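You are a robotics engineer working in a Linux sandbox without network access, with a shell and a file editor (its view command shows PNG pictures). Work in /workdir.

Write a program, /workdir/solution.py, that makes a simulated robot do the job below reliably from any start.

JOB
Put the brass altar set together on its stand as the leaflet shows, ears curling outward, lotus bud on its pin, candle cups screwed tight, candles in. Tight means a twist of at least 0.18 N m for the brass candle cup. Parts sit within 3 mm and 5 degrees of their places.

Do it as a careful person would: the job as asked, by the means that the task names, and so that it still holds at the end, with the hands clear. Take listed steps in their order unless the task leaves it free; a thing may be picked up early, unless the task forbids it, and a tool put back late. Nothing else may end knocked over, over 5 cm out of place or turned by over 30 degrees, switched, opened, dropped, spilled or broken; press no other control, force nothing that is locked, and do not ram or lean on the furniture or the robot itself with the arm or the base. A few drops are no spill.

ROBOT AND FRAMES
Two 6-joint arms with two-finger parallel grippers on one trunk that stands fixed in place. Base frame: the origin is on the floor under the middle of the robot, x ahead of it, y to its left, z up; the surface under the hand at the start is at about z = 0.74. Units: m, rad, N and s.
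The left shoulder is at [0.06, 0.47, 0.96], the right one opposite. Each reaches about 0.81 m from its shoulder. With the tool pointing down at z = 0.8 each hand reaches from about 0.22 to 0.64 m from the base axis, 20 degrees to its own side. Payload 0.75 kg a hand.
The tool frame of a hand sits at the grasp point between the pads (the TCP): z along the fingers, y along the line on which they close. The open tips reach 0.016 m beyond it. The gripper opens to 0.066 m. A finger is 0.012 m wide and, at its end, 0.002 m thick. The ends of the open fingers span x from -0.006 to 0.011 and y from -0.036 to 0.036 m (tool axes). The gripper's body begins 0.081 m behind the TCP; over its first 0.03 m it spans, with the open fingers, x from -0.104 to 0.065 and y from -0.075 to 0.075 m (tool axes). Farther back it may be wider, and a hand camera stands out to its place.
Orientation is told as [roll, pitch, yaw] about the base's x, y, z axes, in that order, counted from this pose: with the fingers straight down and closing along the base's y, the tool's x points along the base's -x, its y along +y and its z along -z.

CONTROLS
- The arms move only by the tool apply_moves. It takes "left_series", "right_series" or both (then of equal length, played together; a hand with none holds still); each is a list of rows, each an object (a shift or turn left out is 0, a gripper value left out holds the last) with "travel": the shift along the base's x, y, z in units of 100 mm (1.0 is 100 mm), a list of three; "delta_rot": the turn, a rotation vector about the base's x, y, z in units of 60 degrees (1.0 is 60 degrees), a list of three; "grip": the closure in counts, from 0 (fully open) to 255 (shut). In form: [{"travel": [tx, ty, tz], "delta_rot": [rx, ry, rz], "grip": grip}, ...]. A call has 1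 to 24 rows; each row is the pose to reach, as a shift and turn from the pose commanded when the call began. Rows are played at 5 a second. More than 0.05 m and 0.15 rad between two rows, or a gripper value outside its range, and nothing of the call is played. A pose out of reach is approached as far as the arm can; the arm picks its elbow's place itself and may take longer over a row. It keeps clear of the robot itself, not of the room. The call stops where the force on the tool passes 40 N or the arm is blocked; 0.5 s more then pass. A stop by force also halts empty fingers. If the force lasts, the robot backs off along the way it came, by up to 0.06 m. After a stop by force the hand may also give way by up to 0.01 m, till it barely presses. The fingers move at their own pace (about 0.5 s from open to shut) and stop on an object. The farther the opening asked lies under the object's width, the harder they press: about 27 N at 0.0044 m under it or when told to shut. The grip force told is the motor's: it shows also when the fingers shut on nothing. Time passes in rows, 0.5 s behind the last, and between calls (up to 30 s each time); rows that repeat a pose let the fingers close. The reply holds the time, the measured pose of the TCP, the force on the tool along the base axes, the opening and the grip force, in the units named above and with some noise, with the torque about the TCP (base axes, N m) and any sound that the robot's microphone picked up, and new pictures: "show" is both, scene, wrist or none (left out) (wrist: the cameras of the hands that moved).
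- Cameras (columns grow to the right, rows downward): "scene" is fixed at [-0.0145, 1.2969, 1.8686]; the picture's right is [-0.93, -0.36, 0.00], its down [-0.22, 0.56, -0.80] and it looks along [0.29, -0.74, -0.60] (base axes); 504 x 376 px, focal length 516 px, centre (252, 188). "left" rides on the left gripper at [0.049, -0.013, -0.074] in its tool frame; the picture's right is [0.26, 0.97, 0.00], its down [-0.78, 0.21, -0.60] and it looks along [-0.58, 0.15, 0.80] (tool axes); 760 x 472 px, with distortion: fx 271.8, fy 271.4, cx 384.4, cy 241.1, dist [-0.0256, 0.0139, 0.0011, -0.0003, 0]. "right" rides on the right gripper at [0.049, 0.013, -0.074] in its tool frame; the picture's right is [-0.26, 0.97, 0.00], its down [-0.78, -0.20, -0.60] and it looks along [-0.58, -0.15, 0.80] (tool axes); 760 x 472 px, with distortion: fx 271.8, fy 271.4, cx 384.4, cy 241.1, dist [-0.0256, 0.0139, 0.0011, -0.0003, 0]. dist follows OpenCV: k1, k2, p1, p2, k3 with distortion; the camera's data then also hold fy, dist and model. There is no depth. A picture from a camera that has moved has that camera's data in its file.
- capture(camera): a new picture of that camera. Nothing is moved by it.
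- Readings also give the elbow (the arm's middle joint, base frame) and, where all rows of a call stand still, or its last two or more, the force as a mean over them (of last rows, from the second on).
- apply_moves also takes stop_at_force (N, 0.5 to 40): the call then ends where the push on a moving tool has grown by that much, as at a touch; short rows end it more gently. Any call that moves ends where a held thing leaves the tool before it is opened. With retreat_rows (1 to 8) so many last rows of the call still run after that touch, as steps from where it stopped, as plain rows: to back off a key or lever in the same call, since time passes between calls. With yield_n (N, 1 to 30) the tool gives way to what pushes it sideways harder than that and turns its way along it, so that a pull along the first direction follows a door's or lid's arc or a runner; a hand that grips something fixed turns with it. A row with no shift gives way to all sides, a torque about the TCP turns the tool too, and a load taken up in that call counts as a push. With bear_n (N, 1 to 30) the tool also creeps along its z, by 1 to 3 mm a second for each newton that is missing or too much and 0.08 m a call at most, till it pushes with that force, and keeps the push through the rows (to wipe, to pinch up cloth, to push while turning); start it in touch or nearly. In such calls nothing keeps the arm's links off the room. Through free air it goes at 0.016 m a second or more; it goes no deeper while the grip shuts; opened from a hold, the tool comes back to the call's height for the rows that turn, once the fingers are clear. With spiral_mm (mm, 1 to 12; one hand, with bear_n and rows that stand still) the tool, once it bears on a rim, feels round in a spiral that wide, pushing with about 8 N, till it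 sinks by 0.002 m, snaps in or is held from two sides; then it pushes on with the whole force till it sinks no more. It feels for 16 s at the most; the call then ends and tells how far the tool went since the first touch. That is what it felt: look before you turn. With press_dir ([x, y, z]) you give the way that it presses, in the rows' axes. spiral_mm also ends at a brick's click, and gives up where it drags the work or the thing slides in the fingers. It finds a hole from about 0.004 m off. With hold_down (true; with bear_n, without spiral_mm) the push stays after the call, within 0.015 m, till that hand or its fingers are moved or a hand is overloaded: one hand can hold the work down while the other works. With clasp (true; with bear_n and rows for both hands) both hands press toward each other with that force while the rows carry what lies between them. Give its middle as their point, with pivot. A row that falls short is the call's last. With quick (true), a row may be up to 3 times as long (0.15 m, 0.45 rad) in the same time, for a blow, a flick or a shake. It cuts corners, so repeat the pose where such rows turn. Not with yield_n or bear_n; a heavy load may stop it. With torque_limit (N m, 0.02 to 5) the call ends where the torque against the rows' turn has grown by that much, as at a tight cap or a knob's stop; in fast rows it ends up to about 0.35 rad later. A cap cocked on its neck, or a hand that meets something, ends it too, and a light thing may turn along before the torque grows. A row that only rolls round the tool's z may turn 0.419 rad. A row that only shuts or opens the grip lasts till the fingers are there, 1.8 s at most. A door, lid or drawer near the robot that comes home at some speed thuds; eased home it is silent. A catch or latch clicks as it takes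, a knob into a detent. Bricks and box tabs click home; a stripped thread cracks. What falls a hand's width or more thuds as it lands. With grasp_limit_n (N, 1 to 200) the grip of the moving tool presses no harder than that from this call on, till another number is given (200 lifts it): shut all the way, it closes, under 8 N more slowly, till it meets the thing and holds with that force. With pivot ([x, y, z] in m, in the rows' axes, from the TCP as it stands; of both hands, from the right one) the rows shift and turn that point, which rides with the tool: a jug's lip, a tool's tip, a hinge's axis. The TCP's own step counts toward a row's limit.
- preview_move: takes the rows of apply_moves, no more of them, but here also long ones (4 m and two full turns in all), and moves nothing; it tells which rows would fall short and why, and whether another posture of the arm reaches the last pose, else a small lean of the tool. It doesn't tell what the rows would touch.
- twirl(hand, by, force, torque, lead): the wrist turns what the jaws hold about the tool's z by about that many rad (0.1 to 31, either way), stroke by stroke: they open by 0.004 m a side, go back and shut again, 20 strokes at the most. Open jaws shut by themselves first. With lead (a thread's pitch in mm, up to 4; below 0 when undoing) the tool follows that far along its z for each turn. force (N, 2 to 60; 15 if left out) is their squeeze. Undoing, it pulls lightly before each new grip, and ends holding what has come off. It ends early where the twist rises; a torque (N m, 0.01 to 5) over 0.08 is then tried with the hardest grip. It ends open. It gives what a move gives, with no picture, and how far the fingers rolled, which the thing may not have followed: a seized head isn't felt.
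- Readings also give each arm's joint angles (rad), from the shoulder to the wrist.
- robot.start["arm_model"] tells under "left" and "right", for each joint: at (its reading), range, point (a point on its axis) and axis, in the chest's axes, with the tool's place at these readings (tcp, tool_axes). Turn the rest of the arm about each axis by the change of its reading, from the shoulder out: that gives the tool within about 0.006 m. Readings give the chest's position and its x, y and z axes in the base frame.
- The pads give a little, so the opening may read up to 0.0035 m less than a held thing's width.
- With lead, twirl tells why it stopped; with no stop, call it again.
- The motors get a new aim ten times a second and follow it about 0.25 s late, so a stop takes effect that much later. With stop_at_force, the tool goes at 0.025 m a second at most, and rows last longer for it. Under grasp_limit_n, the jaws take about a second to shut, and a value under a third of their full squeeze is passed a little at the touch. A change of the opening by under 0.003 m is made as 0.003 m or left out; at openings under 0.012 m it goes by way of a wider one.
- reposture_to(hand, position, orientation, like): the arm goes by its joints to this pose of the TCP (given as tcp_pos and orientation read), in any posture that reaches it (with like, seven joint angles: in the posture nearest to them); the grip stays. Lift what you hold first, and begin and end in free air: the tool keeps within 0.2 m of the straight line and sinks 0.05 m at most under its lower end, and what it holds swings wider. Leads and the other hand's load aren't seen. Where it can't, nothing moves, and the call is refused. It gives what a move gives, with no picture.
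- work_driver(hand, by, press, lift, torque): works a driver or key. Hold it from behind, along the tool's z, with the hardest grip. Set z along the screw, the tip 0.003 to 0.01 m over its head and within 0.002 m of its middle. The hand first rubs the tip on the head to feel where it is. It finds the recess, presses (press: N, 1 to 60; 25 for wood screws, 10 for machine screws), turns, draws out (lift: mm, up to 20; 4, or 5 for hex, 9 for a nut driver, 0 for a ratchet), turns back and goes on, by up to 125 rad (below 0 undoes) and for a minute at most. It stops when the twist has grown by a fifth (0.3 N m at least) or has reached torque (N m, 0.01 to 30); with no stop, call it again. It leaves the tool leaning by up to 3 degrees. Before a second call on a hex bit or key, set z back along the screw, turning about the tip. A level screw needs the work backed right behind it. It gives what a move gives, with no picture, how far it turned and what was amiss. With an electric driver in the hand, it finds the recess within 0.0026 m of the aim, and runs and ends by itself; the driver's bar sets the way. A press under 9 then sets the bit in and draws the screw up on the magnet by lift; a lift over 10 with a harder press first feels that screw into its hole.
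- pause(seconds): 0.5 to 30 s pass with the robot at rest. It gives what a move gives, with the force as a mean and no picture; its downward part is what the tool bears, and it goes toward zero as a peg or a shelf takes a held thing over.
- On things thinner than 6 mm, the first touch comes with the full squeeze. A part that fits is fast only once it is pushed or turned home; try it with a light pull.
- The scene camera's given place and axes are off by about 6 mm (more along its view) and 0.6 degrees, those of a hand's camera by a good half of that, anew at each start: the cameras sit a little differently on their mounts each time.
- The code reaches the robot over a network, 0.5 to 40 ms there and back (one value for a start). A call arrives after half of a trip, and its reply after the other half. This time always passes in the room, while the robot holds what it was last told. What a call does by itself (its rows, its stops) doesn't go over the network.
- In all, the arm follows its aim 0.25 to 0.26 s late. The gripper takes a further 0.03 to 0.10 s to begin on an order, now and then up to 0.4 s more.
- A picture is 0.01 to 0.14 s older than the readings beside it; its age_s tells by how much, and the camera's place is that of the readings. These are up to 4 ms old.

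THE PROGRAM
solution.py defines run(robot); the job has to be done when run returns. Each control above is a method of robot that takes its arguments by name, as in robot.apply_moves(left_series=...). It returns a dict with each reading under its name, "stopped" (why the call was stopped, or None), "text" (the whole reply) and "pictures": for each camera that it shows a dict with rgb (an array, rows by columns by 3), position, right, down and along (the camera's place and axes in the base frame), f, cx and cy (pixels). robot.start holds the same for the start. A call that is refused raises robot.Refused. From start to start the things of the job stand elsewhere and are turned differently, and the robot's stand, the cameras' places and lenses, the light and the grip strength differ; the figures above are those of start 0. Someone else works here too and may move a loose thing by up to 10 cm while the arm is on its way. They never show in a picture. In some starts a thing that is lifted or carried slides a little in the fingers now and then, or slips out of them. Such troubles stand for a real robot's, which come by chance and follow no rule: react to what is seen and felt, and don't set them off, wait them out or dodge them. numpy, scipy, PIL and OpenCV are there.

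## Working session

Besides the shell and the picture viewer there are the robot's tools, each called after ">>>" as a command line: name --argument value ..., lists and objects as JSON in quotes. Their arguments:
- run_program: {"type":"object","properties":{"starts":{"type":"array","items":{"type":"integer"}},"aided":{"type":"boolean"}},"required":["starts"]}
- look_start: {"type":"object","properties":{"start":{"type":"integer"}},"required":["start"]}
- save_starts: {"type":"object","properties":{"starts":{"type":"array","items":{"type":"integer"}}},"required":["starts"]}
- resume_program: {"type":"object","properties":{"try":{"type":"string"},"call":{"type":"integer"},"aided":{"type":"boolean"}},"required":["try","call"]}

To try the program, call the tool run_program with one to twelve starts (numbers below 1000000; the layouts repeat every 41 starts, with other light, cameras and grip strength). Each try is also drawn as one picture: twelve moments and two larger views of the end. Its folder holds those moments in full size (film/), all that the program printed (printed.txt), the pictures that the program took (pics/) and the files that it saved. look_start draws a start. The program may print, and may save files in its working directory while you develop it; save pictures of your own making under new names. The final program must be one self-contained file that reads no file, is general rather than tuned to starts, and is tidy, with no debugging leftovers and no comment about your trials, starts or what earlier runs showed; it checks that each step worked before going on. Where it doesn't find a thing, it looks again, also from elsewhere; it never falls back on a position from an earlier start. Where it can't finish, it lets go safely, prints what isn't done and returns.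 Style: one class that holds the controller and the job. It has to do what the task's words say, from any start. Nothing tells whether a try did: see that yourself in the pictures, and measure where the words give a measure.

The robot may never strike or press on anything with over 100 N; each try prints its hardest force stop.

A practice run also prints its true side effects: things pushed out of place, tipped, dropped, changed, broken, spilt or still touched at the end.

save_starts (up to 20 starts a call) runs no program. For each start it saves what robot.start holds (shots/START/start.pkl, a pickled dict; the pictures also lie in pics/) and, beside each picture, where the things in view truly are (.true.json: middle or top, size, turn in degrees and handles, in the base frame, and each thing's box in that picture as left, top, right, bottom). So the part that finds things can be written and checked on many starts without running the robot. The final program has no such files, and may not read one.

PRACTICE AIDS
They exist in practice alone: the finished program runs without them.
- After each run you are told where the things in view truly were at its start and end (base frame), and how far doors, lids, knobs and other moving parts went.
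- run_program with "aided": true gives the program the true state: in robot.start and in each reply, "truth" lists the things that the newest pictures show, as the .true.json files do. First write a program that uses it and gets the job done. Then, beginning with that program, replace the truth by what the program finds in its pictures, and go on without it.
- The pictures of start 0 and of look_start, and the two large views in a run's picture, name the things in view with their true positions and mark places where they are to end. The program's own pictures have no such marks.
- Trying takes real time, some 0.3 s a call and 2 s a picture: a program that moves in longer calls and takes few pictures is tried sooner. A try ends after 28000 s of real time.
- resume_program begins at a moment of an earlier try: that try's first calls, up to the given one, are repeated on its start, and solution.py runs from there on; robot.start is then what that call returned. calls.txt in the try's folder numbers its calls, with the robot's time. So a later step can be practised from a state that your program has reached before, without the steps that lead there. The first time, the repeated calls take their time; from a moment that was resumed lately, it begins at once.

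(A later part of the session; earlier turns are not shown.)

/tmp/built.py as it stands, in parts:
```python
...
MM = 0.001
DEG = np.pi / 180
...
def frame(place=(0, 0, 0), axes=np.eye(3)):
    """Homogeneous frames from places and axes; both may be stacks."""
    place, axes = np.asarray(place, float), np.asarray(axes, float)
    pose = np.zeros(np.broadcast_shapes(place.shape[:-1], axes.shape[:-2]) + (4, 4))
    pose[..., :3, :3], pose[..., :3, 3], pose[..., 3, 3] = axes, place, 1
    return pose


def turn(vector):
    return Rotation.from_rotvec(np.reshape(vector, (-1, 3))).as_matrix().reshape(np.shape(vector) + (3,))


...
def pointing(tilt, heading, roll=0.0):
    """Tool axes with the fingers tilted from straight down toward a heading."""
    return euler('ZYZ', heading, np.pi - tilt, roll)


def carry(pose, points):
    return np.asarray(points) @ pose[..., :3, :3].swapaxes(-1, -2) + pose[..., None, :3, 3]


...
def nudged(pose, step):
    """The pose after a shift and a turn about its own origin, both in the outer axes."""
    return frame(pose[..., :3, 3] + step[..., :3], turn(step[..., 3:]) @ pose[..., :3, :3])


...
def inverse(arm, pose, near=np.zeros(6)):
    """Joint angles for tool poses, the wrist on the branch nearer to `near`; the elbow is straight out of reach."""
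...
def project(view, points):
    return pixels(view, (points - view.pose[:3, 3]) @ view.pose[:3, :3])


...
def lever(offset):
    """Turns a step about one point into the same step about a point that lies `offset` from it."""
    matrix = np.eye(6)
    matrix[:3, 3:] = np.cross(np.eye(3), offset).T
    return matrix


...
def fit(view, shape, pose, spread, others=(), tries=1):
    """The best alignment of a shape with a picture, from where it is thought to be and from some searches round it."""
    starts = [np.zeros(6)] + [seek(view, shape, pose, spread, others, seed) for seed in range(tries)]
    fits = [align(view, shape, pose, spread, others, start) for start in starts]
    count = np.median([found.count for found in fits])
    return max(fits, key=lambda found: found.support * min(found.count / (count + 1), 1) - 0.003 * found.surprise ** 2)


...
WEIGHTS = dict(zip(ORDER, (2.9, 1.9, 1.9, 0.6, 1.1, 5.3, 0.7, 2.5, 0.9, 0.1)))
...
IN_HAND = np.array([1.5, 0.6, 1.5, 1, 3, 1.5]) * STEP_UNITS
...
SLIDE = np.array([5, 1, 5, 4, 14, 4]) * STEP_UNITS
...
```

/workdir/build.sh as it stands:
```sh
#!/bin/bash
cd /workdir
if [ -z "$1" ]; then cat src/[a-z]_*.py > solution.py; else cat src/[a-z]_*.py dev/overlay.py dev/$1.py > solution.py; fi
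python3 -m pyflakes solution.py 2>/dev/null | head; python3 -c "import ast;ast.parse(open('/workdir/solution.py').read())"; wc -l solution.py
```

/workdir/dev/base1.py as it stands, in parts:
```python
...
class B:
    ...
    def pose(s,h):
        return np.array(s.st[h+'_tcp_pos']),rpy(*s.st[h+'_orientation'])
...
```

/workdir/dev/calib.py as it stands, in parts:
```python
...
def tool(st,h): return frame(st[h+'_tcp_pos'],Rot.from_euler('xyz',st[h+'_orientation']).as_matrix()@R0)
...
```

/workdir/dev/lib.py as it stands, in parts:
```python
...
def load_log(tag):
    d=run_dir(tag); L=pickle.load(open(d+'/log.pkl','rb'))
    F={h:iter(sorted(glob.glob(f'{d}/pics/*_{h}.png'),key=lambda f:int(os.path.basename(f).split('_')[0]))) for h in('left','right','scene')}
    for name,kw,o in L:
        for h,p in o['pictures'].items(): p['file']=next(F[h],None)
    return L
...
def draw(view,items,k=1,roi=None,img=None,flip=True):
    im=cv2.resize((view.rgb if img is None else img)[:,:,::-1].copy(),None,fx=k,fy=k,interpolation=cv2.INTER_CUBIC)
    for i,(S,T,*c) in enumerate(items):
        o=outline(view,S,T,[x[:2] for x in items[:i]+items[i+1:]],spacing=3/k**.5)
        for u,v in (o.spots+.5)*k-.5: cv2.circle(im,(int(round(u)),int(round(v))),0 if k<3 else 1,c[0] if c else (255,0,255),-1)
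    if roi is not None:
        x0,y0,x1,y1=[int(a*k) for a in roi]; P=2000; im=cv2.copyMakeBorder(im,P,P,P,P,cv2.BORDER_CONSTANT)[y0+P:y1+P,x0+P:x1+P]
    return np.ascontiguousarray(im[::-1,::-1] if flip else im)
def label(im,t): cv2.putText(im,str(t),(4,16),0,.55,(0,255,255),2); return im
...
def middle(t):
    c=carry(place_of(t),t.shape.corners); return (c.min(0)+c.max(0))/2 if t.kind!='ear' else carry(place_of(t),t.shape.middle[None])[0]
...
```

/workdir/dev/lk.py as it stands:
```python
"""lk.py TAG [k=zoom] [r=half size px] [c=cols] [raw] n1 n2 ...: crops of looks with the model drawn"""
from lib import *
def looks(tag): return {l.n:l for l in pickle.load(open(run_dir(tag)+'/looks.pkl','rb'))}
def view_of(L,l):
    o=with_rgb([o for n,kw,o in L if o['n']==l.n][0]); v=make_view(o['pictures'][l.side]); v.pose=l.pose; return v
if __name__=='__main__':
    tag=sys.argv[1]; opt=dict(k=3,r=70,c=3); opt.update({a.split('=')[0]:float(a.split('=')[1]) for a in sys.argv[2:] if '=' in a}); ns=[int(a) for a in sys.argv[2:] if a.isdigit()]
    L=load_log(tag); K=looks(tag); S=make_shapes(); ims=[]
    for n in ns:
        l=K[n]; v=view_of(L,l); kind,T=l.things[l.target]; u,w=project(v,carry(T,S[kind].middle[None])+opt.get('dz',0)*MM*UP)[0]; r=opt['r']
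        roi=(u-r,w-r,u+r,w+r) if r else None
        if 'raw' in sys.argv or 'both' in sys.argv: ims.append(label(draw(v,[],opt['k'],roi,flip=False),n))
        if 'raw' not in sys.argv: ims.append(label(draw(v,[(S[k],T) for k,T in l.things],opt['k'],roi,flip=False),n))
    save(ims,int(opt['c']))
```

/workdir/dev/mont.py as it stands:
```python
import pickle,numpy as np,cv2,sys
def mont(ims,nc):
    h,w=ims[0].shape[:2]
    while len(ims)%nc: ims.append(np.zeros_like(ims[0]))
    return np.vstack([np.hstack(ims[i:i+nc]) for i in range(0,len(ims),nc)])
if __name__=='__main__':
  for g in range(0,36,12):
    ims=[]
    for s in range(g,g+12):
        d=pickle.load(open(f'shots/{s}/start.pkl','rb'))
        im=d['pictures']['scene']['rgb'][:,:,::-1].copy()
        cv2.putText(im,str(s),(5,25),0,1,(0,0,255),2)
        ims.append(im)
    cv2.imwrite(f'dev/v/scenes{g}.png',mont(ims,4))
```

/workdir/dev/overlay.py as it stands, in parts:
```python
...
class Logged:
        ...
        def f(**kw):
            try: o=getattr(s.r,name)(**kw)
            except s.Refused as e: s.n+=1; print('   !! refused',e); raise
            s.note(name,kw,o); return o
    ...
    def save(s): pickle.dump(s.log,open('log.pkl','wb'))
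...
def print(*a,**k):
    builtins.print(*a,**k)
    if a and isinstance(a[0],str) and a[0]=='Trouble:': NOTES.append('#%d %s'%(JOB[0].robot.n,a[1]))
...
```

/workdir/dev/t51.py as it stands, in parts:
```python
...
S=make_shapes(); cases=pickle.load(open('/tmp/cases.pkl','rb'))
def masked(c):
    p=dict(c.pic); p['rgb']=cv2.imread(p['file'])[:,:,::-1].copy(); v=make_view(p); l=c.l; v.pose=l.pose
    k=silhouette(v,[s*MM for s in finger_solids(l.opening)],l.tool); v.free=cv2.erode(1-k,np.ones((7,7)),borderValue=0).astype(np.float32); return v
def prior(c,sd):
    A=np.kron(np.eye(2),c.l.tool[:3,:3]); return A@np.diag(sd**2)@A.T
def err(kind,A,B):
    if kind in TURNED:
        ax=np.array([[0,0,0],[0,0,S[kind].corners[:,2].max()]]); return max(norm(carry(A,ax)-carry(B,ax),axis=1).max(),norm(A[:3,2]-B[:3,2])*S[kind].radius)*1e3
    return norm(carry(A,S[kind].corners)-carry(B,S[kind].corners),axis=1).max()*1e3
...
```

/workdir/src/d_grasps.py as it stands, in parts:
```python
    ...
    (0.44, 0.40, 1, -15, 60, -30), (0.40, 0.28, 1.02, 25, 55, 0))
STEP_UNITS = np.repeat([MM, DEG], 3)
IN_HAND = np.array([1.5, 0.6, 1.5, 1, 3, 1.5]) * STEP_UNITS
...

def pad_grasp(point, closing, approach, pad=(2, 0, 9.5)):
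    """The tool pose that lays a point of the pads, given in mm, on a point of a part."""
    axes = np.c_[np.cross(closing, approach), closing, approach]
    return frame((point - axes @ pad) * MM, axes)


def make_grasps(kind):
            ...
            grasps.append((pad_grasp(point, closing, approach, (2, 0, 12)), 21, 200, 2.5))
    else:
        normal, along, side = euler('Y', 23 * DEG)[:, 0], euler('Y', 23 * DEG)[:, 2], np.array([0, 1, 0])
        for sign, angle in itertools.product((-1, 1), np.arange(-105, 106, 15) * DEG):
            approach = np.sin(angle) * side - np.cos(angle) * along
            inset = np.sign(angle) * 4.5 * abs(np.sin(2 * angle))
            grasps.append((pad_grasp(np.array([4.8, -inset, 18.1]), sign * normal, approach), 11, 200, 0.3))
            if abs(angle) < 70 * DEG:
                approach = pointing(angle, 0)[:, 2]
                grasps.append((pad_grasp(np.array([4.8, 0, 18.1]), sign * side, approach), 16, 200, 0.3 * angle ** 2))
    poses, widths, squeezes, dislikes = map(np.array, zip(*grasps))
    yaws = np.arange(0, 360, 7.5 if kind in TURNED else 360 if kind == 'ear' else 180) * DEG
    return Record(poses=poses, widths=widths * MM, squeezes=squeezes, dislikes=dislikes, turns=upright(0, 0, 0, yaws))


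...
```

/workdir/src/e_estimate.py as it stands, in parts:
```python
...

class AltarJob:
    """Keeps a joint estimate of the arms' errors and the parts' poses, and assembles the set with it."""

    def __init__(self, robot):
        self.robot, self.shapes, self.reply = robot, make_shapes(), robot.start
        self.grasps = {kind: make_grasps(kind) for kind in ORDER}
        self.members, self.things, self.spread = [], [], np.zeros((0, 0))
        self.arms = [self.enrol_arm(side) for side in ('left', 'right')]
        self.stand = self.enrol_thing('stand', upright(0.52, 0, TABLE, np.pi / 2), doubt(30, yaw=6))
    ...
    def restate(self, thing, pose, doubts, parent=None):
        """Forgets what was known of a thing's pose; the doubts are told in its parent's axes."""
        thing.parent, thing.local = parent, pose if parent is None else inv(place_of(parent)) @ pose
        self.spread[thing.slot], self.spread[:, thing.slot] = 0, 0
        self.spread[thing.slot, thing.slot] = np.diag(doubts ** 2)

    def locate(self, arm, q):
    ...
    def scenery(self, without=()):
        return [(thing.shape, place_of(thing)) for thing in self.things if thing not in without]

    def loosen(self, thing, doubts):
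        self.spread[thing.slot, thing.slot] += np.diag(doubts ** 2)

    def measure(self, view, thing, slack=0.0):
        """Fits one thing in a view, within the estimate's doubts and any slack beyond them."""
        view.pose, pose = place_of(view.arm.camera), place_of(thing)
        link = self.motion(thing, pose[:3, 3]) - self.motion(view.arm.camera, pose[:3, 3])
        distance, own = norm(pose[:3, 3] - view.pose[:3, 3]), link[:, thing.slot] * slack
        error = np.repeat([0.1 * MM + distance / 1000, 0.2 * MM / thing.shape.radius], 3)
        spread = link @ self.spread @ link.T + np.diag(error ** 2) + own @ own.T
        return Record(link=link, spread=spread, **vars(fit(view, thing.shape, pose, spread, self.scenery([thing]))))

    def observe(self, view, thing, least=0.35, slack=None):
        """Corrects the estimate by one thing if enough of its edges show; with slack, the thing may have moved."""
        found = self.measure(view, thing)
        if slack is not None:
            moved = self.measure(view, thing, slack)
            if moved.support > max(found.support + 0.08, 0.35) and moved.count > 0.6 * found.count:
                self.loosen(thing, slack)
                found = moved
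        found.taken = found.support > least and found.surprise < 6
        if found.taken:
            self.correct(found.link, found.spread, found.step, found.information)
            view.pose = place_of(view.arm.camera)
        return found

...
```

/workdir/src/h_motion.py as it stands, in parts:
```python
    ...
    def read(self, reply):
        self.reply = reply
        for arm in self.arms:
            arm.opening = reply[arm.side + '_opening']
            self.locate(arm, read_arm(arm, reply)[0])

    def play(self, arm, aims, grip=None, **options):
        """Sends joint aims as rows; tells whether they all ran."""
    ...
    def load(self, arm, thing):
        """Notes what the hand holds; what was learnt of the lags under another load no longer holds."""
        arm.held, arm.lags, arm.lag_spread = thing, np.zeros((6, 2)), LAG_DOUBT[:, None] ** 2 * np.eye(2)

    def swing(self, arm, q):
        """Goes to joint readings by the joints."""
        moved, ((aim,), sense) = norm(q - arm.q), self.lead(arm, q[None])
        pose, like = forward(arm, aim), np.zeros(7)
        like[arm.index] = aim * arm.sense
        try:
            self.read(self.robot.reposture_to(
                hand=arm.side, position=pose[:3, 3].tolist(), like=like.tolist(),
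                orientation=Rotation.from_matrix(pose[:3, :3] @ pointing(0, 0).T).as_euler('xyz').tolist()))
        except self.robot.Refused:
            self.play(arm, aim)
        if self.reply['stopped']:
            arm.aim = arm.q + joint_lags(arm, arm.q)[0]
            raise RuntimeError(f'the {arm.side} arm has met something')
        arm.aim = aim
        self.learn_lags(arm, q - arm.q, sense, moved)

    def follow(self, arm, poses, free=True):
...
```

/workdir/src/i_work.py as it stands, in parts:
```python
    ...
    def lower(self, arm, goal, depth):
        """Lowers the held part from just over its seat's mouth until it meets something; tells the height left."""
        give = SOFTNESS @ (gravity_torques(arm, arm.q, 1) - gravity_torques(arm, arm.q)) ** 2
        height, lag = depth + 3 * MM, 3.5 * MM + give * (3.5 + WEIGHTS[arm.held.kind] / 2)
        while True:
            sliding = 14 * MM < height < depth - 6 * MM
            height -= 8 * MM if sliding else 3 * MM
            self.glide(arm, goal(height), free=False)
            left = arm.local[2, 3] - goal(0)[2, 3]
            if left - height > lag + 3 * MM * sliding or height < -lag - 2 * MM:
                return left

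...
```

```bash
cd /workdir && python3 - <<'EOF'
def sub(p,a,b):
    s=open(p).read(); assert s.count(a)==1,(p,a,s.count(a)); open(p,'w').write(s.replace(a,b))
sub('src/h_motion.py','''        """Goes to joint readings by the joints."""''','''        """Goes to joint readings by the joints; a swing that is refused is made in short ones, or in rows."""''')
sub('src/h_motion.py','''        except self.robot.Refused:
            self.play(arm, aim)
''','''        except self.robot.Refused:
            if moved > 12 * DEG:
                for via in np.linspace(arm.q, q, 4)[1:]:
                    self.swing(arm, via)
                return
            self.play(arm, np.linspace(arm.aim, aim, 7)[1:])
            aim = inverse(arm, pose, arm.q)
''')
sub('src/i_work.py','''        height, lag = depth + 3 * MM, 3.5 * MM + give * (3.5 + WEIGHTS[arm.held.kind] / 2)
        while True:
            sliding = 14 * MM < height < depth - 6 * MM
''','''        lag = 3.5 * MM + give * (3.5 + WEIGHTS[arm.held.kind] / 2)
        height = left = depth + 3 * MM
        while True:
            sliding = height > 14 * MM and left < depth - 6 * MM
''')
sub('src/e_estimate.py','''fit(view, thing.shape, pose, spread, self.scenery([thing]))''','''fit(view, thing.shape, pose, spread, self.scenery([thing]), tries)''')
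sub('src/e_estimate.py','''    def measure(self, view, thing, slack=0.0):''','''    def measure(self, view, thing, slack=0.0, tries=1):''')
sub('src/e_estimate.py','''            moved = self.measure(view, thing, slack)''','''            moved = self.measure(view, thing, slack, 4)''')
EOF
cat > dev/t54.py <<'EOF'
from t51 import *
C=pickle.load(open('/tmp/cases2.pkl','rb')); rng=np.random.default_rng(1); R=collections.defaultdict(list); t0=time.time()
for c in C:
    if c.n in(331,333): continue
    v=masked(c); l=c.l; oth=[(S[k],P) for i,(k,P) in enumerate(l.things) if i!=l.target]
    B=nudged(c.best,fit(v,S[c.kind],c.best,prior(c,SLIDE),oth,8).step); f=fit(v,S[c.kind],B,prior(c,IN_HAND),oth,3); B=nudged(B,f.step); row=[]
    for name,sd,tries in(('hand1',IN_HAND,1),('slide1',SLIDE,1),('slide4',SLIDE,4)):
        E=[]
        for i in range(5):
            Pm=prior(c,sd); st=np.linalg.cholesky(Pm)@rng.standard_normal(6)*.8
            mid=l.tool[:3,3]+l.tool[:3,2]*.009; T=frame(mid+st[:3],turn(st[3:]))@frame(-mid)@B
            g=fit(v,S[c.kind],T,Pm,oth,tries); E.append(err(c.kind,nudged(T,g.step),B))
        R[c.kind,name]+=E; row.append(np.round(E,1))
    print(c.n,c.kind,'%.2f'%f.support,*row,flush=True)
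print(time.time()-t0)
EOF
cd dev; python3 t54.py
```

```text
834 pot 0.47 [0.2 0.1 0.1 0.2 0.2] [0.4 0.2 0.  0.1 0.2] [0.1 0.2 0.1 0.2 0.1]
841 pot 0.47 [0.2 0.1 0.1 0.1 0.1] [ 4.2  0.1  0.3 23.   0.1] [0.2 0.  0.2 0.1 0.3]
843 pot 0.46 [0.7 0.1 0.6 0.5 0.5] [0.3 0.  0.1 0.1 0.2] [0.4 0.1 0.2 0.1 0. ]
874 ear 0.69 [0.6 0.3 0.2 0.3 0.3] [ 7.3 35.7  5.9  0.2  7.3] [ 0.3 46.7 27.1 39.6  0.4]
880 ear 0.58 [0.7 0.4 0.5 0.6 0.5] [0.4 1.8 1.3 3.7 1.5] [0.2 0.6 0.2 3.9 0.7]
882 ear 0.65 [0.4 2.2 0.4 0.3 0.2] [4.8 4.7 0.6 1.2 1. ] [ 5.1  5.  57.3  5.   1. ]
913 ear 0.66 [0.3 0.2 0.1 0.4 0.1] [0.1 0.  0.2 0.1 0.1] [0.2 0.1 0.  0.1 0.1]
991 lid 0.64 [0.2 0.2 0.3 0.1 1.3] [0.1 0.1 0.  0.1 0. ] [0.1 0.  0.  0.1 0.1]
996 lid 0.59 [0.1 0.1 0.1 0.3 0.1] [0.  0.  0.  0.  0.3] [0.  0.1 0.1 0.3 0. ]
998 lid 0.60 [0.1 0.1 0.1 0.1 0.2] [0.1 0.2 0.1 0.  0.1] [0.1 0.1 0.2 0.1 0.1]
1026 bud 0.57 [0.2 0.8 0.3 0.4 0.3] [0.7 0.2 1.1 0.4 0.4] [0.5 0.2 1.5 0.7 0.2]
1029 bud 0.57 [0.2 0.3 1.2 0.3 0.2] [3.5 0.8 0.5 3.3 0.1] [0.6 3.2 1.1 0.5 0.2]
1031 bud 0.53 [0.4 0.5 0.8 0.4 0.2] [0.7 0.2 0.1 0.1 2. ] [0.2 1.2 1.6 2.3 0.5]
1061 candle 0.67 [1.8 0.4 1.9 0.5 0.5] [0.3 1.3 0.1 0.3 1.8] [0.3 1.2 0.3 0.7 1.8]
1065 candle 0.72 [0.6 0.2 1.9 1.  1.2] [0.9 7.  2.5 1.1 1.6] [ 0.5  0.2 38.8 14.2  0.6]
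1067 candle 0.69 [0.1 0.7 0.4 6.1 0.2] [ 2.8 14.9  0.4  1.  11.3] [0.2 0.2 0.4 0.5 0.2]
1098 candle 0.73 [1.4 2.  1.1 2.6 1.3] [0.7 1.7 0.7 3.3 0.2] [1.6 1.7 0.9 0.1 1.1]
55 bell 0.61 [0.3 0.3 0.2 0.2 0.1] [0.5 0.2 0.3 0.2 0.5] [0.2 0.1 0.3 0.2 0.2]
60 bell 0.67 [0.2 0.3 0.1 0.2 0.2] [0.2 0.  0.  0.1 0.1] [0.  0.1 0.1 0.1 0.3]
62 bell 0.68 [0.2 0.4 0.3 0.1 0.2] [13.6  0.2  0.1  0.1  0.1] [0.2 0.1 0.1 0.1 0. ]
89 bell 0.68 [0.1 1.  0.2 0.4 0.1] [0.  0.  0.3 0.1 0. ] [0.9 0.1 0.1 0.1 0.1]
172 vase 0.58 [0.  0.1 0.1 0.  0.1] [0.1 0.1 0.1 0.1 0.2] [0.1 0.1 0.  0.1 0. ]
176 vase 0.62 [0.1 0.1 0.1 0.1 0.1] [0.1 0.1 0.1 0.1 0.1] [0.1 0.2 0.1 0.  0. ]
178 vase 0.62 [0.1 0.1 0.  0.1 0. ] [0.1 0.3 0.1 0.1 0.1] [0.1 0.  0.1 0.  0.1]
201 vase 0.49 [0.1 0.2 0.7 0.2 0.3] [ 0.2  0.3  0.2  0.5 10.2] [0.1 0.2 0.2 0.2 0.2]
273 pan 0.63 [0.1 0.  0.1 0.2 0.1] [0.  0.1 0.  0.1 0. ] [0.  0.1 0.1 0.1 0.1]
276 pan 0.64 [0.  0.1 0.  0.  0. ] [0.1 0.1 0.  0.  0. ] [0.  0.1 0.  0.  0.1]
278 pan 0.64 [0.1 0.  0.  0.1 0.1] [0.1 0.1 0.1 0.1 0.1] [0.  0.  0.  0.1 0. ]
296 pan 0.63 [0.1 0.1 0.2 0.  0.1] [0.1 0.1 0.1 0.1 0.1] [0.1 0.  0.1 0.  0.1]
316 pan 0.70 [0.1 0.  0.  0.  0. ] [0.1 0.1 0.1 0.2 0.1] [0.  0.1 0.  0.  0.1]
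321 pan 0.66 [0.1 0.1 0.2 0.2 0.1] [0.  0.1 0.  0.1 0.1] [0.1 0.1 0.1 0.  0.2]
323 pan 0.64 [0.  0.1 0.  0.2 0.1] [0.  0.1 0.1 0.1 0.1] [0.1 0.1 0.1 0.  0. ]
85.62126040458679
```

```bash
cd /workdir && python3 - <<'EOF'
def sub(p,a,b):
    s=open(p).read(); assert s.count(a)==1,(p,a,s.count(a)); open(p,'w').write(s.replace(a,b))
p='src/e_estimate.py'
sub(p,'''class AltarJob:''','''def leeway(thing, doubts):
    """A root of the covariance that doubts about a thing's pose make; a held thing turns about the pads."""
    held = thing.parent is not None and thing.parent.kind == 'arm'
    return lever((thing.local[:3, 3] - PAD * MM) * held) * doubts


class AltarJob:''')
sub(p,'''        self.spread[thing.slot, thing.slot] = np.diag(doubts ** 2)
''','''        self.loosen(thing, doubts)
''')
sub(p,'''        self.spread[thing.slot, thing.slot] += np.diag(doubts ** 2)
''','''        self.spread[thing.slot, thing.slot] += leeway(thing, doubts) @ leeway(thing, doubts).T
''')
sub(p,"link[:, thing.slot] * slack","link[:, thing.slot] @ leeway(thing, slack)")
p='src/d_grasps.py'
sub(p,"def pad_grasp(point, closing, approach, pad=(2, 0, 9.5)):","def pad_grasp(point, closing, approach, pad=PAD):")
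sub(p,"STEP_UNITS = ","PAD = np.array([2, 0, 9.5])\nSTEP_UNITS = ")
EOF
cat > dev/t54.py <<'EOF'
from t51 import *
C=pickle.load(open('/tmp/cases2.pkl','rb')); rng=np.random.default_rng(1); t0=time.time(); ims=[]
def prior2(c,T,sd):
    A=lever(T[:3,3]-carry(c.l.tool,PAD[None]*MM)[0])@np.kron(np.eye(2),c.l.tool[:3,:3])*sd; return A@A.T
for c in C:
    if c.kind not in('ear','candle','bud'): continue
    v=masked(c); l=c.l; oth=[(S[k],P) for i,(k,P) in enumerate(l.things) if i!=l.target]
    B=l.things[l.target][1]; f=fit(v,S[c.kind],B,prior2(c,B,IN_HAND),oth,3); B=nudged(B,f.step); row=[]
    for name,sd,tries in(('hand1',IN_HAND,1),('slide4',SLIDE,4)):
        E=[]
        for i in range(8):
            st=np.linalg.cholesky(prior2(c,B,sd))@rng.standard_normal(6)*.8; T=nudged(B,st)
            g=fit(v,S[c.kind],T,prior2(c,T,sd),oth,tries); E.append(err(c.kind,nudged(T,g.step),B))
            if E[-1]>3.5 and len(ims)<12:
                u,w=project(v,carry(B,S[c.kind].middle[None]))[0]; r=110
                ims.append(label(draw(v,[(S[c.kind],nudged(T,g.step))],2,(u-r,w-r,u+r,w+r),flip=False),'%d %.2f n%d e%.0f sur%.1f'%(c.n,g.support,g.count,E[-1],g.surprise)))
        row.append(np.round(E,1))
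    print(c.n,c.kind,'%.2f n%d'%(f.support,f.count),*row,flush=True)
print(time.time()-t0); save(ims,4)
EOF
cd dev; python3 t54.py
```

```text
874 ear 0.68 n93 [0.1 0.1 0.2 0.3 1.9 0.3 0.5 0.3] [ 1.9  1.5  1.8  8.1 35.2 37.6  8.1  1.9]
880 ear 0.58 n91 [0.3 0.5 1.3 0.3 0.7 0.7 0.4 0.3] [0.3 0.5 0.3 0.3 0.5 0.6 1.4 0.6]
882 ear 0.61 n93 [0.9 4.9 0.7 0.7 0.8 0.7 1.3 0.5] [0.7 1.1 5.6 1.2 1.4 1.2 0.7 0.8]
913 ear 0.65 n157 [0.3 0.4 0.1 0.4 0.1 0.3 0.1 0.2] [0.1 0.  0.  0.1 0.1 0.1 0.1 0.1]
1026 bud 0.59 n96 [0.8 0.1 0.6 0.2 0.3 0.4 0.4 0.4] [0.2 0.2 0.5 0.4 0.7 0.2 0.9 0.8]
1029 bud 0.56 n101 [1.  0.2 0.8 0.7 0.8 1.2 0.9 1.3] [2.6 1.9 0.2 1.8 1.  1.3 1.5 1.8]
1031 bud 0.53 n101 [0.2 0.9 0.9 0.5 1.3 1.1 0.3 1. ] [0.6 0.7 0.2 2.6 0.7 0.8 2.  1.9]
1061 candle 0.65 n82 [0.6 0.6 1.2 0.4 1.2 0.2 0.5 0.6] [0.3 0.1 1.  1.2 1.4 0.6 0.2 0.4]
1065 candle 0.72 n80 [1.1 1.1 0.9 1.4 1.1 0.4 0.8 0. ] [0.5 0.2 0.6 0.1 0.2 0.7 0.5 0.1]
1067 candle 0.69 n82 [0.1 1.2 1.2 0.2 0.3 1.5 0.6 0.7] [0.5 0.9 0.2 0.6 0.7 0.1 1.1 0.3]
1098 candle 0.72 n107 [0.3 0.6 1.6 0.8 0.8 0.  1.  0.3] [3.  1.2 0.6 3.1 1.8 0.9 0.6 2.2]
20.038154363632202
```

View /workdir/dev/v/a.png

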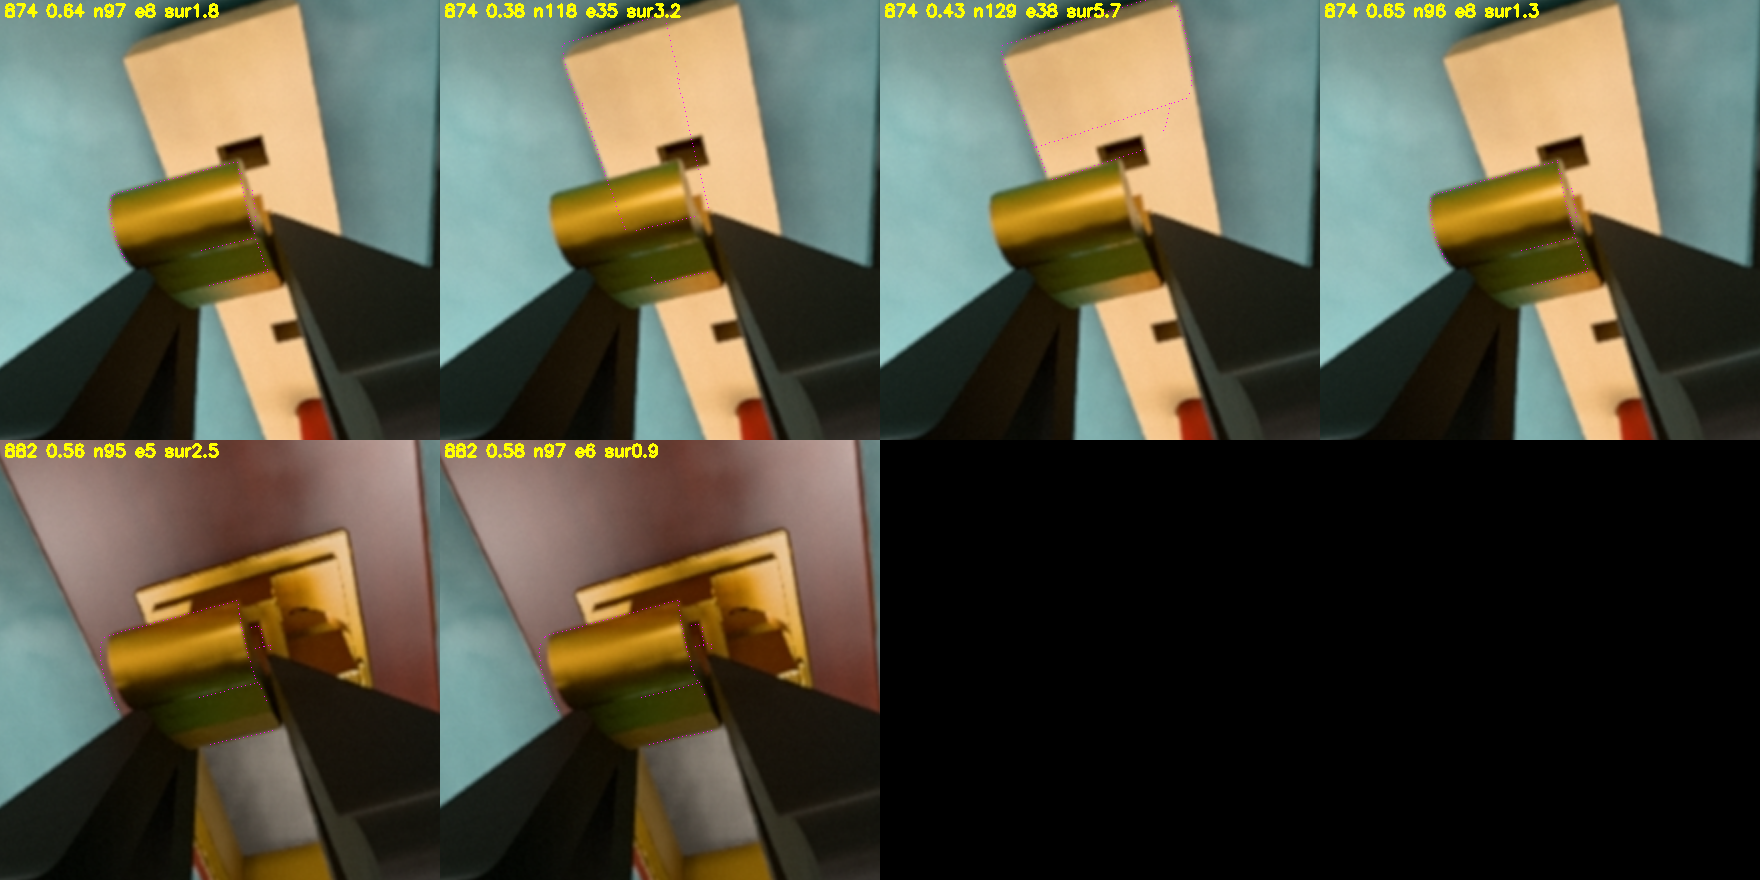

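```bash
cd /workdir && cat > dev/sub.py <<'EOF'
def sub(p,a,b):
    p='/workdir/src/'+p if '/' not in p else p
    s=open(p).read(); assert s.count(a)==1,(p,a,s.count(a)); open(p,'w').write(s.replace(a,b))
EOF
cd dev && python3 - <<'EOF'
from sub import sub
sub('d_grasps.py','''                approach = pointing(angle, 0)[:, 2]
                grasps.append((pad_grasp(np.array([4.8, 0, 18.1]), sign * side, approach), 16, 200, 0.3 * angle ** 2))
''','''                pose = pad_grasp(np.array([4.8, 0, 18.1]), sign * side, pointing(angle, 0)[:, 2])
                curl_hides_peg = pose[0, 0] > 0
                grasps.append((pose, 16, 200, 0.3 * angle ** 2 + 2 * curl_hides_peg))
''')
EOF
cd .. && ./build.sh e13
```

```text
1616 solution.py
```

>>> run_program --starts '[4]' --aided true

```text
start 4: the program ran to its end; ended at 1367 s after 1105 calls; force stops 0; side effects: altar censer on the floor; picture: runs/031_start4/film.png
truly, at the start (base frame, m): brass bell piece middle [0.584, 0.396, 0.755], turned 36.0 degrees; brass vase piece middle [0.683, -0.231, 0.763], turned 120.0 degrees; brass drip pan middle [0.69, 0.439, 0.747], turned 176.0 degrees; brass neck piece middle [0.512, 0.348, 0.752], turned 43.0 degrees; red altar candle middle [0.394, -0.122, 0.775], turned -70.0 degrees; brass censer ear middle [0.38, -0.023, 0.748], turned -112.0 degrees; brass bell piece middle [0.447, -0.39, 0.755], turned -70.0 degrees; brass vase piece middle [0.651, 0.332, 0.763], turned 96.0 degrees; brass drip pan middle [0.664, -0.352, 0.747], turned 48.0 degrees; brass neck piece middle [0.593, -0.136, 0.752], turned -30.0 degrees; red altar candle middle [0.409, -0.163, 0.775], turned -70.0 degrees; brass censer pot middle [0.429, 0.328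, 0.777], turned -109.0 degrees; brass censer lid middle [0.371, 0.086, 0.765], turned 71.0 degrees; brass lotus bud middle [0.455, 0.004, 0.758], turned -31.0 degrees; brass candle cup middle [0.332, 0.348, 0.757], turned 152.0 degrees; brass candle cup middle [0.448, 0.165, 0.757], turned -51.0 degrees
truly, at the end (base frame, m): brass bell piece middle [0.586, 0.246, 0.791], turned 81.0 degrees; brass vase piece middle [0.582, -0.023, 0.828], turned 145.0 degrees; brass drip pan middle [0.586, 0.246, 0.858], turned 168.0 degrees; brass neck piece middle [0.586, 0.246, 0.878], turned 137.0 degrees; red altar candle middle [0.394, -0.122, 0.775], turned -70.0 degrees; brass censer ear middle [0.38, -0.023, 0.748], turned -112.0 degrees; brass bell piece middle [0.582, -0.023, 0.791], turned -25.0 degrees; brass vase piece middle [0.586, 0.246, 0.828], turned 118.0 degrees; brass drip pan middle [0.582, -0.023, 0.858], turned 118.0 degrees; red altar candle middle [0.409, -0.163, 0.775], turned -70.0 degrees; brass censer ear middle [0.451, -0.275, 0.774], turned -70.0 degrees; brass censer pot middle [0.327, 0.168, 0.027], turned -52.0 degrees; brass censer lid middle [0.371, 0.086, 0.765], turned 71.0 degrees; brass lotus bud middle [0.455, 0.004, 0.758], turned -31.0 degrees; brass candle cup middle [0.586, 0.246, 0.907], turned -161.0 degrees; brass candle cup middle [0.582, -0.024, 0.907], turned -103.0 degrees
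ear(403,-20)
CK #1101 t=1357 
Trouble: a pot does not show
    swing #1102 right q [  0 -15 100   0  75   0] miss [-0.2  0.1 -0.2  0.1  0.   0.1]
Not done: a pot is not in its place, a ear is not in its place, a lid is not in its place, a bud is not in its place, a candle is not in its place.








































































































































































































































































































































































































































































































































































































































































































































































































































































































































































































































































































































































































































































































































































































































































































































































































































































































































































































































































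#781 the left arm has met something; #832 a pot does not show; #871 a pot does not show; #909 a pot does not show; #947 a pot does not show; #986 a pot does not show; #1025 a pot does not show; #1063 a pot does not show; #1101 a pot does not show
VERDICT 17 seen, worst 0.5 mm 0 deg, twists ['0.31', '0.26'] BAD(7) candle off 267.3 tilt 0 yaw 0; ear off 237.0 tilt 90 yaw 21; candle off 275.3 tilt 0 yaw 0
```

```bash
cd /workdir; grep -n '' runs/031_start4/printed.txt | grep -v ':$' | awk -F'#' '{split($2,a," "); if (a[1]+0>=755 && a[1]+0<=796 || $0 ~ /Trouble|PICK|STROKE/) print}' | cut -c1-260 | head -80
```

```text
24:PICK bell left at [595.9 390.2] cost 1.3 tilt 58 head -38 -> seat [588.3 238.9]
80:PICK bell right at [ 446.4 -394.1] cost 1.4 tilt 51 head -37 -> seat [584.3 -31.2]
144:PICK vase left at [661.  325.1] cost 0.2 tilt 30 head -44 -> seat [588.4 238.7]
198:PICK vase right at [ 684.6 -238.1] cost 0.4 tilt 44 head -7 -> seat [584.5 -31.2]
249:PICK pan left at [701.5 431.2] cost 0.0 tilt 30 head -7 -> seat [588.6 238.7]
295:PICK pan right at [ 663.7 -358.3] cost 0.5 tilt 44 head -44 -> seat [584.5 -31.3]
342:PICK neck right at [ 595.7 -142. ] cost 1.4 tilt 44 head -8 -> seat [584.5 -31.3]
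383:PICK neck left at [522.1 342.9] cost 1.6 tilt 37 head -120 -> seat [588.6 238.7]
429:PICK cup left at [455.9 160.9] cost 0.6 tilt 58 head -23 -> seat [584.5 -31.4]
466:STROKE right half 42 tilt 44 cost 9.1
599:PICK cup left at [342.7 345.7] cost 0.6 tilt 22 head -91 -> seat [588.8 238.7]
636:STROKE left half 60 tilt 12 cost 4.7
731:    wind #755 to -45 twist 0.26 err [ 2.   7.7 -0.4 -0.1  0.6  2.8] F [-8.1  3.4 -0.2]
732:    wind #756 to -52 twist 0.16 err [ 2.3  8.2 -0.6 -0.   0.5  2.1] F [-7.3  3.7  0.3]
733:    wind #757 to -59 twist 0.10 err [ 2.   7.2 -0.9  0.   0.4  1.8] F [-7.8  4.6 -0.4]
734:    grip #758 open 47.6 force 0.0
735:    grip #760 open 26.5 force 33.5
736:    wind #761 to 53 twist 0.19 err [-0.5  2.4 -0.8 -0.   0.4  1.3] F [ 8.9 -4.8  0. ]
737:    wind #762 to 46 twist 0.31 err [-0.   2.  -0.7 -0.3  0.1  2.6] F [10.9 -4.5 -0.6]
738:    grip #763 open 47.6 force 0.1
739:    glide #765 z 226.0 err [ 0.7 -0.2  1.4 -0.3 -0.2  0.1] F [ 2.4 -0.6 -2.6] lags 0.21/-0.03 -0.35/-0.20
740:  look #766 cup sup 0.49 n185 sur 6.4 step [ 2.2  1.7  3.2 -0.5  2.4 -0.3] | stand 0.68 6.2 | at [588.8 238.6 150.2] lean 0.1 true [586. 246.] z[150. 184.] tilt 0 yaw -161.0 bad stand:0.68 pan:0.34 pan:0.43 neck:0.18
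741:CK #766 t=943 
742:PICK pot left at [439.4 324.6] cost 3.2 tilt 20 head -20 -> seat [586.5 103.8]
743:    swing #767 left q [-17  17  80  -3  72   1] miss [-0.  -0.5  1.1  0.2 -1.  -0.5]
744:    swing #768 left q [-12  -4 108  -4  61   5] miss [-0.1  0.1 -0.4  0.1  0.5  0.1]
745:    swing #769 left q [-12   9 123  -6  34   8] miss [-0.1  0.  -0.3 -0.1  0.2 -0.1]
746:    grip #770 open 37.4 force 0.1
747:    glide #771 z 121.0 err [ 0.2 -0.5  1.4 -0.   0.2  0.4] F [ 0.5  0.5 -2.7] lags 0.06/0.07 -0.00/0.10
748:  look #772 pot sup 0.56 n673 sur 1.9 step [ 0.3 -0.7  0.9 -0.3 -0.2  0.1] | stand 0.48 2.2 | at [439.9 323.8  -0. ] lean 0.0 true [429. 328.] z[ 0. 74.] tilt 0 yaw -109.0 
749:    glide #773 z 92.6 err [ 0.8  0.3 -0.  -0.  -0.1 -0.4] F [-2.1  1.   0.1] lags 0.04/0.05 0.03/0.09
750:  look #774 pot sup 0.49 n775 sur 1.2 step [-0.2  0.1  0.3 -0.3  0.1 -0.2] | stand 0.36 1.0 | at [440.  323.7  -0. ] lean 0.0 true [429. 328.] z[ 0. 74.] tilt 0 yaw -109.0 
751:    glide #775 z 76.3 err [-0.6 -1.5 -0.2 -0.2 -0.   0.2] F [-1.7  1.2  1.5] lags 0.04/0.05 -0.01/0.10
752:    glide #776 z 69.3 err [-0.5 -0.4 -0.2 -0.1 -0.   0. ] F [-3.1  0.4  2. ] lags 0.05/0.05 -0.05/0.12
753:    grip #777 open 20.7 force 32.9
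754:    glide #778 z 87.1 err [-1.  -0.1 -0.9  0.3  0.4 -0.7] F [ 0.4 -0.1 -8.6] lags 0.00/0.00 0.00/0.00
755:    glide #779 z 114.1 err [-1.1  0.2 -1.3  0.4  0.2 -0.7] F [ 1.3  0.4 -8.1] lags -0.05/0.02 -0.02/0.01
756:  look #780 pot sup 0.43 n728 sur 0.4 step [ 0.6  0.  -0.3  0.2 -0.2  0.2] | stand 0.49 1.1 | at [438.6 324.4  43.5] lean 0.4 true [427. 328.] z[ 43. 118.] tilt 1 yaw -110.0 
757:   !! #781 stopped (left hand): the held thing left the tool; the commanded pose is now the measured one []
758:   ~~ #781 heard: thud
759:Trouble: the left arm has met something
760:   ~~ #782 heard: thud, thud, thud
761:    grip #782 open 16.0 force 0.1
762:    swing #785 left q [-24  14  66 -11  97 -24] miss [-0.   0.1 -0.2  0.2  0.2 -0.2]
763:    swing #786 left q [-37  32  41 -18 117 -53] miss [ 0.1  0.2 -0.3 -0.1  0.1  0.3]
764:    swing #787 left q [-37  28  58 -17 104 -49] miss [-0.  -0.4  0.8 -0.  -0.8  0. ]
765:    grip #788 open 66.0 force 0.0
766:    swing #790 left q [-37  32  41 -18 117 -53] miss [ 0.   0.3 -0.5 -0.1  0.4 -0.1]
767:    swing #791 left q [-39  16  66  -2 113 -10] miss [-0.2  0.1 -0.3  0.   0.3  0. ]
768:    swing #792 left q [-39  15  78  -2 102  -9] miss [-0.1  0.1 -0.  -0.  -0.1 -0.1]
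769:    swing #794 left q [-32  31  43   4 120  20] miss [ 0.1 -0.4  0.8 -0.2 -0.5 -0.1]
770:    swing #795 left q [-32  28  60   4 116  19] miss [ 0.1  0.3 -0.4  0.2  0.5  0.1]
796:Trouble: a pot does not show
820:Trouble: a pot does not show
843:Trouble: a pot does not show
866:Trouble: a pot does not show
890:Trouble: a pot does not show
914:Trouble: a pot does not show
937:Trouble: a pot does not show
960:Trouble: a pot does not show
2763:#781 the left arm has met something; #832 a pot does not show; #871 a pot does not show; #909 a pot does not show; #947 a pot does not show; #986 a pot does not show; #1025 a pot does not show; #1063 a pot does not show; #1101 a pot does not show
```

```bash
cd /workdir/dev && python3 - <<'EOF'
from lib import *
L=load_log('031_start4')
for n,kw,o in L:
    if 779<=o['n']<=782:
        print(o['n'],n,{k:(np.round(v,3) if k in('position','orientation') else v) for k,v in kw.items() if 'series' not in k and k!='like'}); print('   t',o['t'],o['left_tcp_pos'],o['left_orientation'],o['left_opening'],o['left_finger_force'],o['stopped'])
        for t in o.get('truth',[]):
            if 'pot' in t['name']: print('    ',t)
print([o['text'] for n,kw,o in L if o['n']==781][0][:900])
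EOF
cd ../runs/031_start4; ls -l --time-style=full-iso pics | awk 'NR%60==2{print $7,$9}'; ls -l --time-style=full-iso ck | awk '{print $7,$9}' | sort | tr '\n' ';'; ls -l --time-style=full-iso | head -20; ls film; cd /workdir/dev; python3 lk.py 031_start4 k=1.2 r=0 c=2 raw 774 780
```

```text
779 apply_moves {}
   t 957.1 [0.4454, 0.3755, 0.8479] [-0.04, -0.25, -0.281] 0.0207 32.7 None
     {'name': 'brass censer pot', 'centre': [0.428, 0.328, 0.82], 'size': [0.114, 0.056, 0.074], 'yaw': -110.0, 'tilt': 1, 'foot_top_z': [0.783, 0.858]}
780 apply_moves {'show': 'wrist'}
   t 957.9 [0.4453, 0.3756, 0.8479] [-0.04, -0.25, -0.281] 0.0207 33.0 None
     {'name': 'brass censer pot', 'centre': [0.427, 0.328, 0.82], 'size': [0.114, 0.056, 0.074], 'yaw': -110.0, 'tilt': 1, 'foot_top_z': [0.783, 0.858]}
781 reposture_to {'hand': 'left', 'position': array([0.45, 0.38, 1.09]), 'orientation': array([-0.04, -0.3 , -0.28])}
   t 960.7 [0.4459, 0.3746, 1.0823] [-0.045, -0.272, -0.281] 0.0 22.8 stopped (left hand): the held thing left the tool; the commanded pose is now the measured one
     {'name': 'brass censer pot', 'centre': [0.306, 0.154, 0.77], 'size': [0.114, 0.056, 0.074], 'yaw': 13.0, 'tilt': 91, 'foot_top_z': [0.736, 0.804]}
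782 apply_moves {'grasp_limit_n': 200}
   t 961.9 [0.446, 0.3746, 1.0823] [-0.044, -0.272, -0.281] 0.016 0.1 None
     {'name': 'brass censer pot', 'centre': [0.318, 0.169, 0.029], 'size': [0.114, 0.056, 0.074], 'yaw': -51.0, 'tilt': 91, 'foot_top_z': [-0.001, 0.058]}
t: 960.7
left_tcp_pos: [0.4459, 0.3746, 1.0823]
left_orientation: [-0.045, -0.272, -0.281]
left_contact_force: [1.7, -0.5, 1.4]
left_torque: [0.07, 0.1, 0.01]
left_opening: 0.0
left_finger_force: 22.8
left_joint angles: [0.211, -0.049, 0.0, 1.58, 0.065, 1.342, -0.084]
left_elbow: [0.104, 0.461, 1.263]
right_tcp_pos: [0.4045, -0.4715, 1.1036]
right_orientation: [-0.005, -0.346, -0.004]
right_contact_force: [-0.8, -0.6, 0.3]
right_torque: [0.02, 0.03, 0.01]
right_opening: 0.0476
right_finger_force: 0.1
right_joint angles: [0.0, -0.267, 0.0, 1.751, -0.007, 1.314, 0.003]
right_elbow: [0.0381, -0.47, 1.2652]
chest position: [0.0002, -0.0002, 0.9599]
chest axes: [[1.0, 0.0, 0.0], [0.0, 1.0, 0.0], [0.0, 0.0, 1.0]]
heard: thud
stopped (left hand): the held thing left the tool; the commanded pose is now the measured one
00:00:00.000000000 000_left.json
00:00:00.000000000 1009_left.json
00:00:00.000000000 1074_right.json
00:00:00.000000000 1135_left.json
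00:00:00.000000000 237_left.json
00:00:00.000000000 435_left.json
00:00:00.000000000 841_right.json
00:00:00.000000000 921_right.json
00:00:00.000000000 985_left.json
 ;02:44:47.608775367 39.pkl;02:46:15.960779094 93.pkl;02:47:45.900782887 155.pkl;02:48:59.260785981 207.pkl;02:50:27.624789708 256.pkl;02:51:57.084793482 300.pkl;02:53:25.300797202 345.pkl;02:54:36.736800215 384.pkl;02:55:52.408803407 428.pkl;02:57:11.828806757 463.pkl;03:10:20.772840033 613.pkl;03:11:40.320843388 648.pkl;03:22:35.124871007 766.pkl;03:23:59.680874573 832.pkl;03:24:57.768877024 871.pkl;03:25:55.172879445 909.pkl;03:26:51.596881825 947.pkl;03:27:53.604884440 986.pkl;03:28:59.164887205 1025.pkl;03:30:01.884889851 1063.pkl;03:31:02.560892410 1101.pkl;total 6932
-rw-r--r-- 1 agent agent   26987 1970-01-01 00:00:00.000000000 +0000 calls.txt
drwxr-xr-x 2 agent agent    4096 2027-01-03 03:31:02.516892408 +0000 ck
drwxr-xr-x 2 agent agent    4096 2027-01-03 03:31:49.200894377 +0000 film
-rw-r--r-- 1 agent agent 1551015 1970-01-01 00:00:00.000000000 +0000 film.png
-rw-r--r-- 1 agent agent 5014523 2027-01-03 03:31:11.780892799 +0000 log.pkl
-rw-r--r-- 1 agent agent  275276 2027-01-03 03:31:11.787318618 +0000 looks.pkl
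drwxr-xr-x 2 agent agent   20480 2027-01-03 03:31:11.750381012 +0000 pics
-rw-r--r-- 1 agent agent   90465 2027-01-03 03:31:11.760892798 +0000 printed.txt
-rw-r--r-- 1 agent agent   88869 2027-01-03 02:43:30.602022691 +0000 solution.py
00_0s.png
01_58s.png
02_102s.png
03_144s.png
04_222s.png
05_340s.png
06_520s.png
07_676s.png
08_833s.png
09_975s.png
10_1199s.png
11_1367s.png
```

```bash
cd /workdir/runs; ls -l --time-style=full-iso 012_start*/log.pkl 012_start*/solution.py 011_start*/log.pkl 011_start*/solution.py| awk '{print $6,$7,$9}'; nproc; free -g | head -2
```

```text
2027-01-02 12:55:10.818865491 011_start0/log.pkl
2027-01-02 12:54:35.224646132 011_start0/solution.py
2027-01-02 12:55:11.755822051 011_start8/log.pkl
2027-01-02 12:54:34.893227415 011_start8/solution.py
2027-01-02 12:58:23.730684002 012_start0/log.pkl
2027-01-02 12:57:45.031021942 012_start0/solution.py
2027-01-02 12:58:02.385355315 012_start1/log.pkl
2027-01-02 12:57:24.487116098 012_start1/solution.py
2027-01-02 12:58:24.203345270 012_start10/log.pkl
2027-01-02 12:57:45.157701243 012_start10/solution.py
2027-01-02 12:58:01.521723727 012_start2/log.pkl
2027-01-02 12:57:24.608428915 012_start2/solution.py
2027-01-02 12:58:23.225495531 012_start22/log.pkl
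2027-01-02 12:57:44.800501927 012_start22/solution.py
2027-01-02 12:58:02.713599890 012_start36/log.pkl
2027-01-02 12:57:24.945517456 012_start36/solution.py
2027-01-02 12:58:24.584132323 012_start4/log.pkl
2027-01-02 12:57:45.371977926 012_start4/solution.py
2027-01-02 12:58:02.953484461 012_start8/log.pkl
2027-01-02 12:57:24.821604977 012_start8/solution.py
2
               total        used        free      shared  buff/cache   available
Mem:               3           0           3           0           0           3
```

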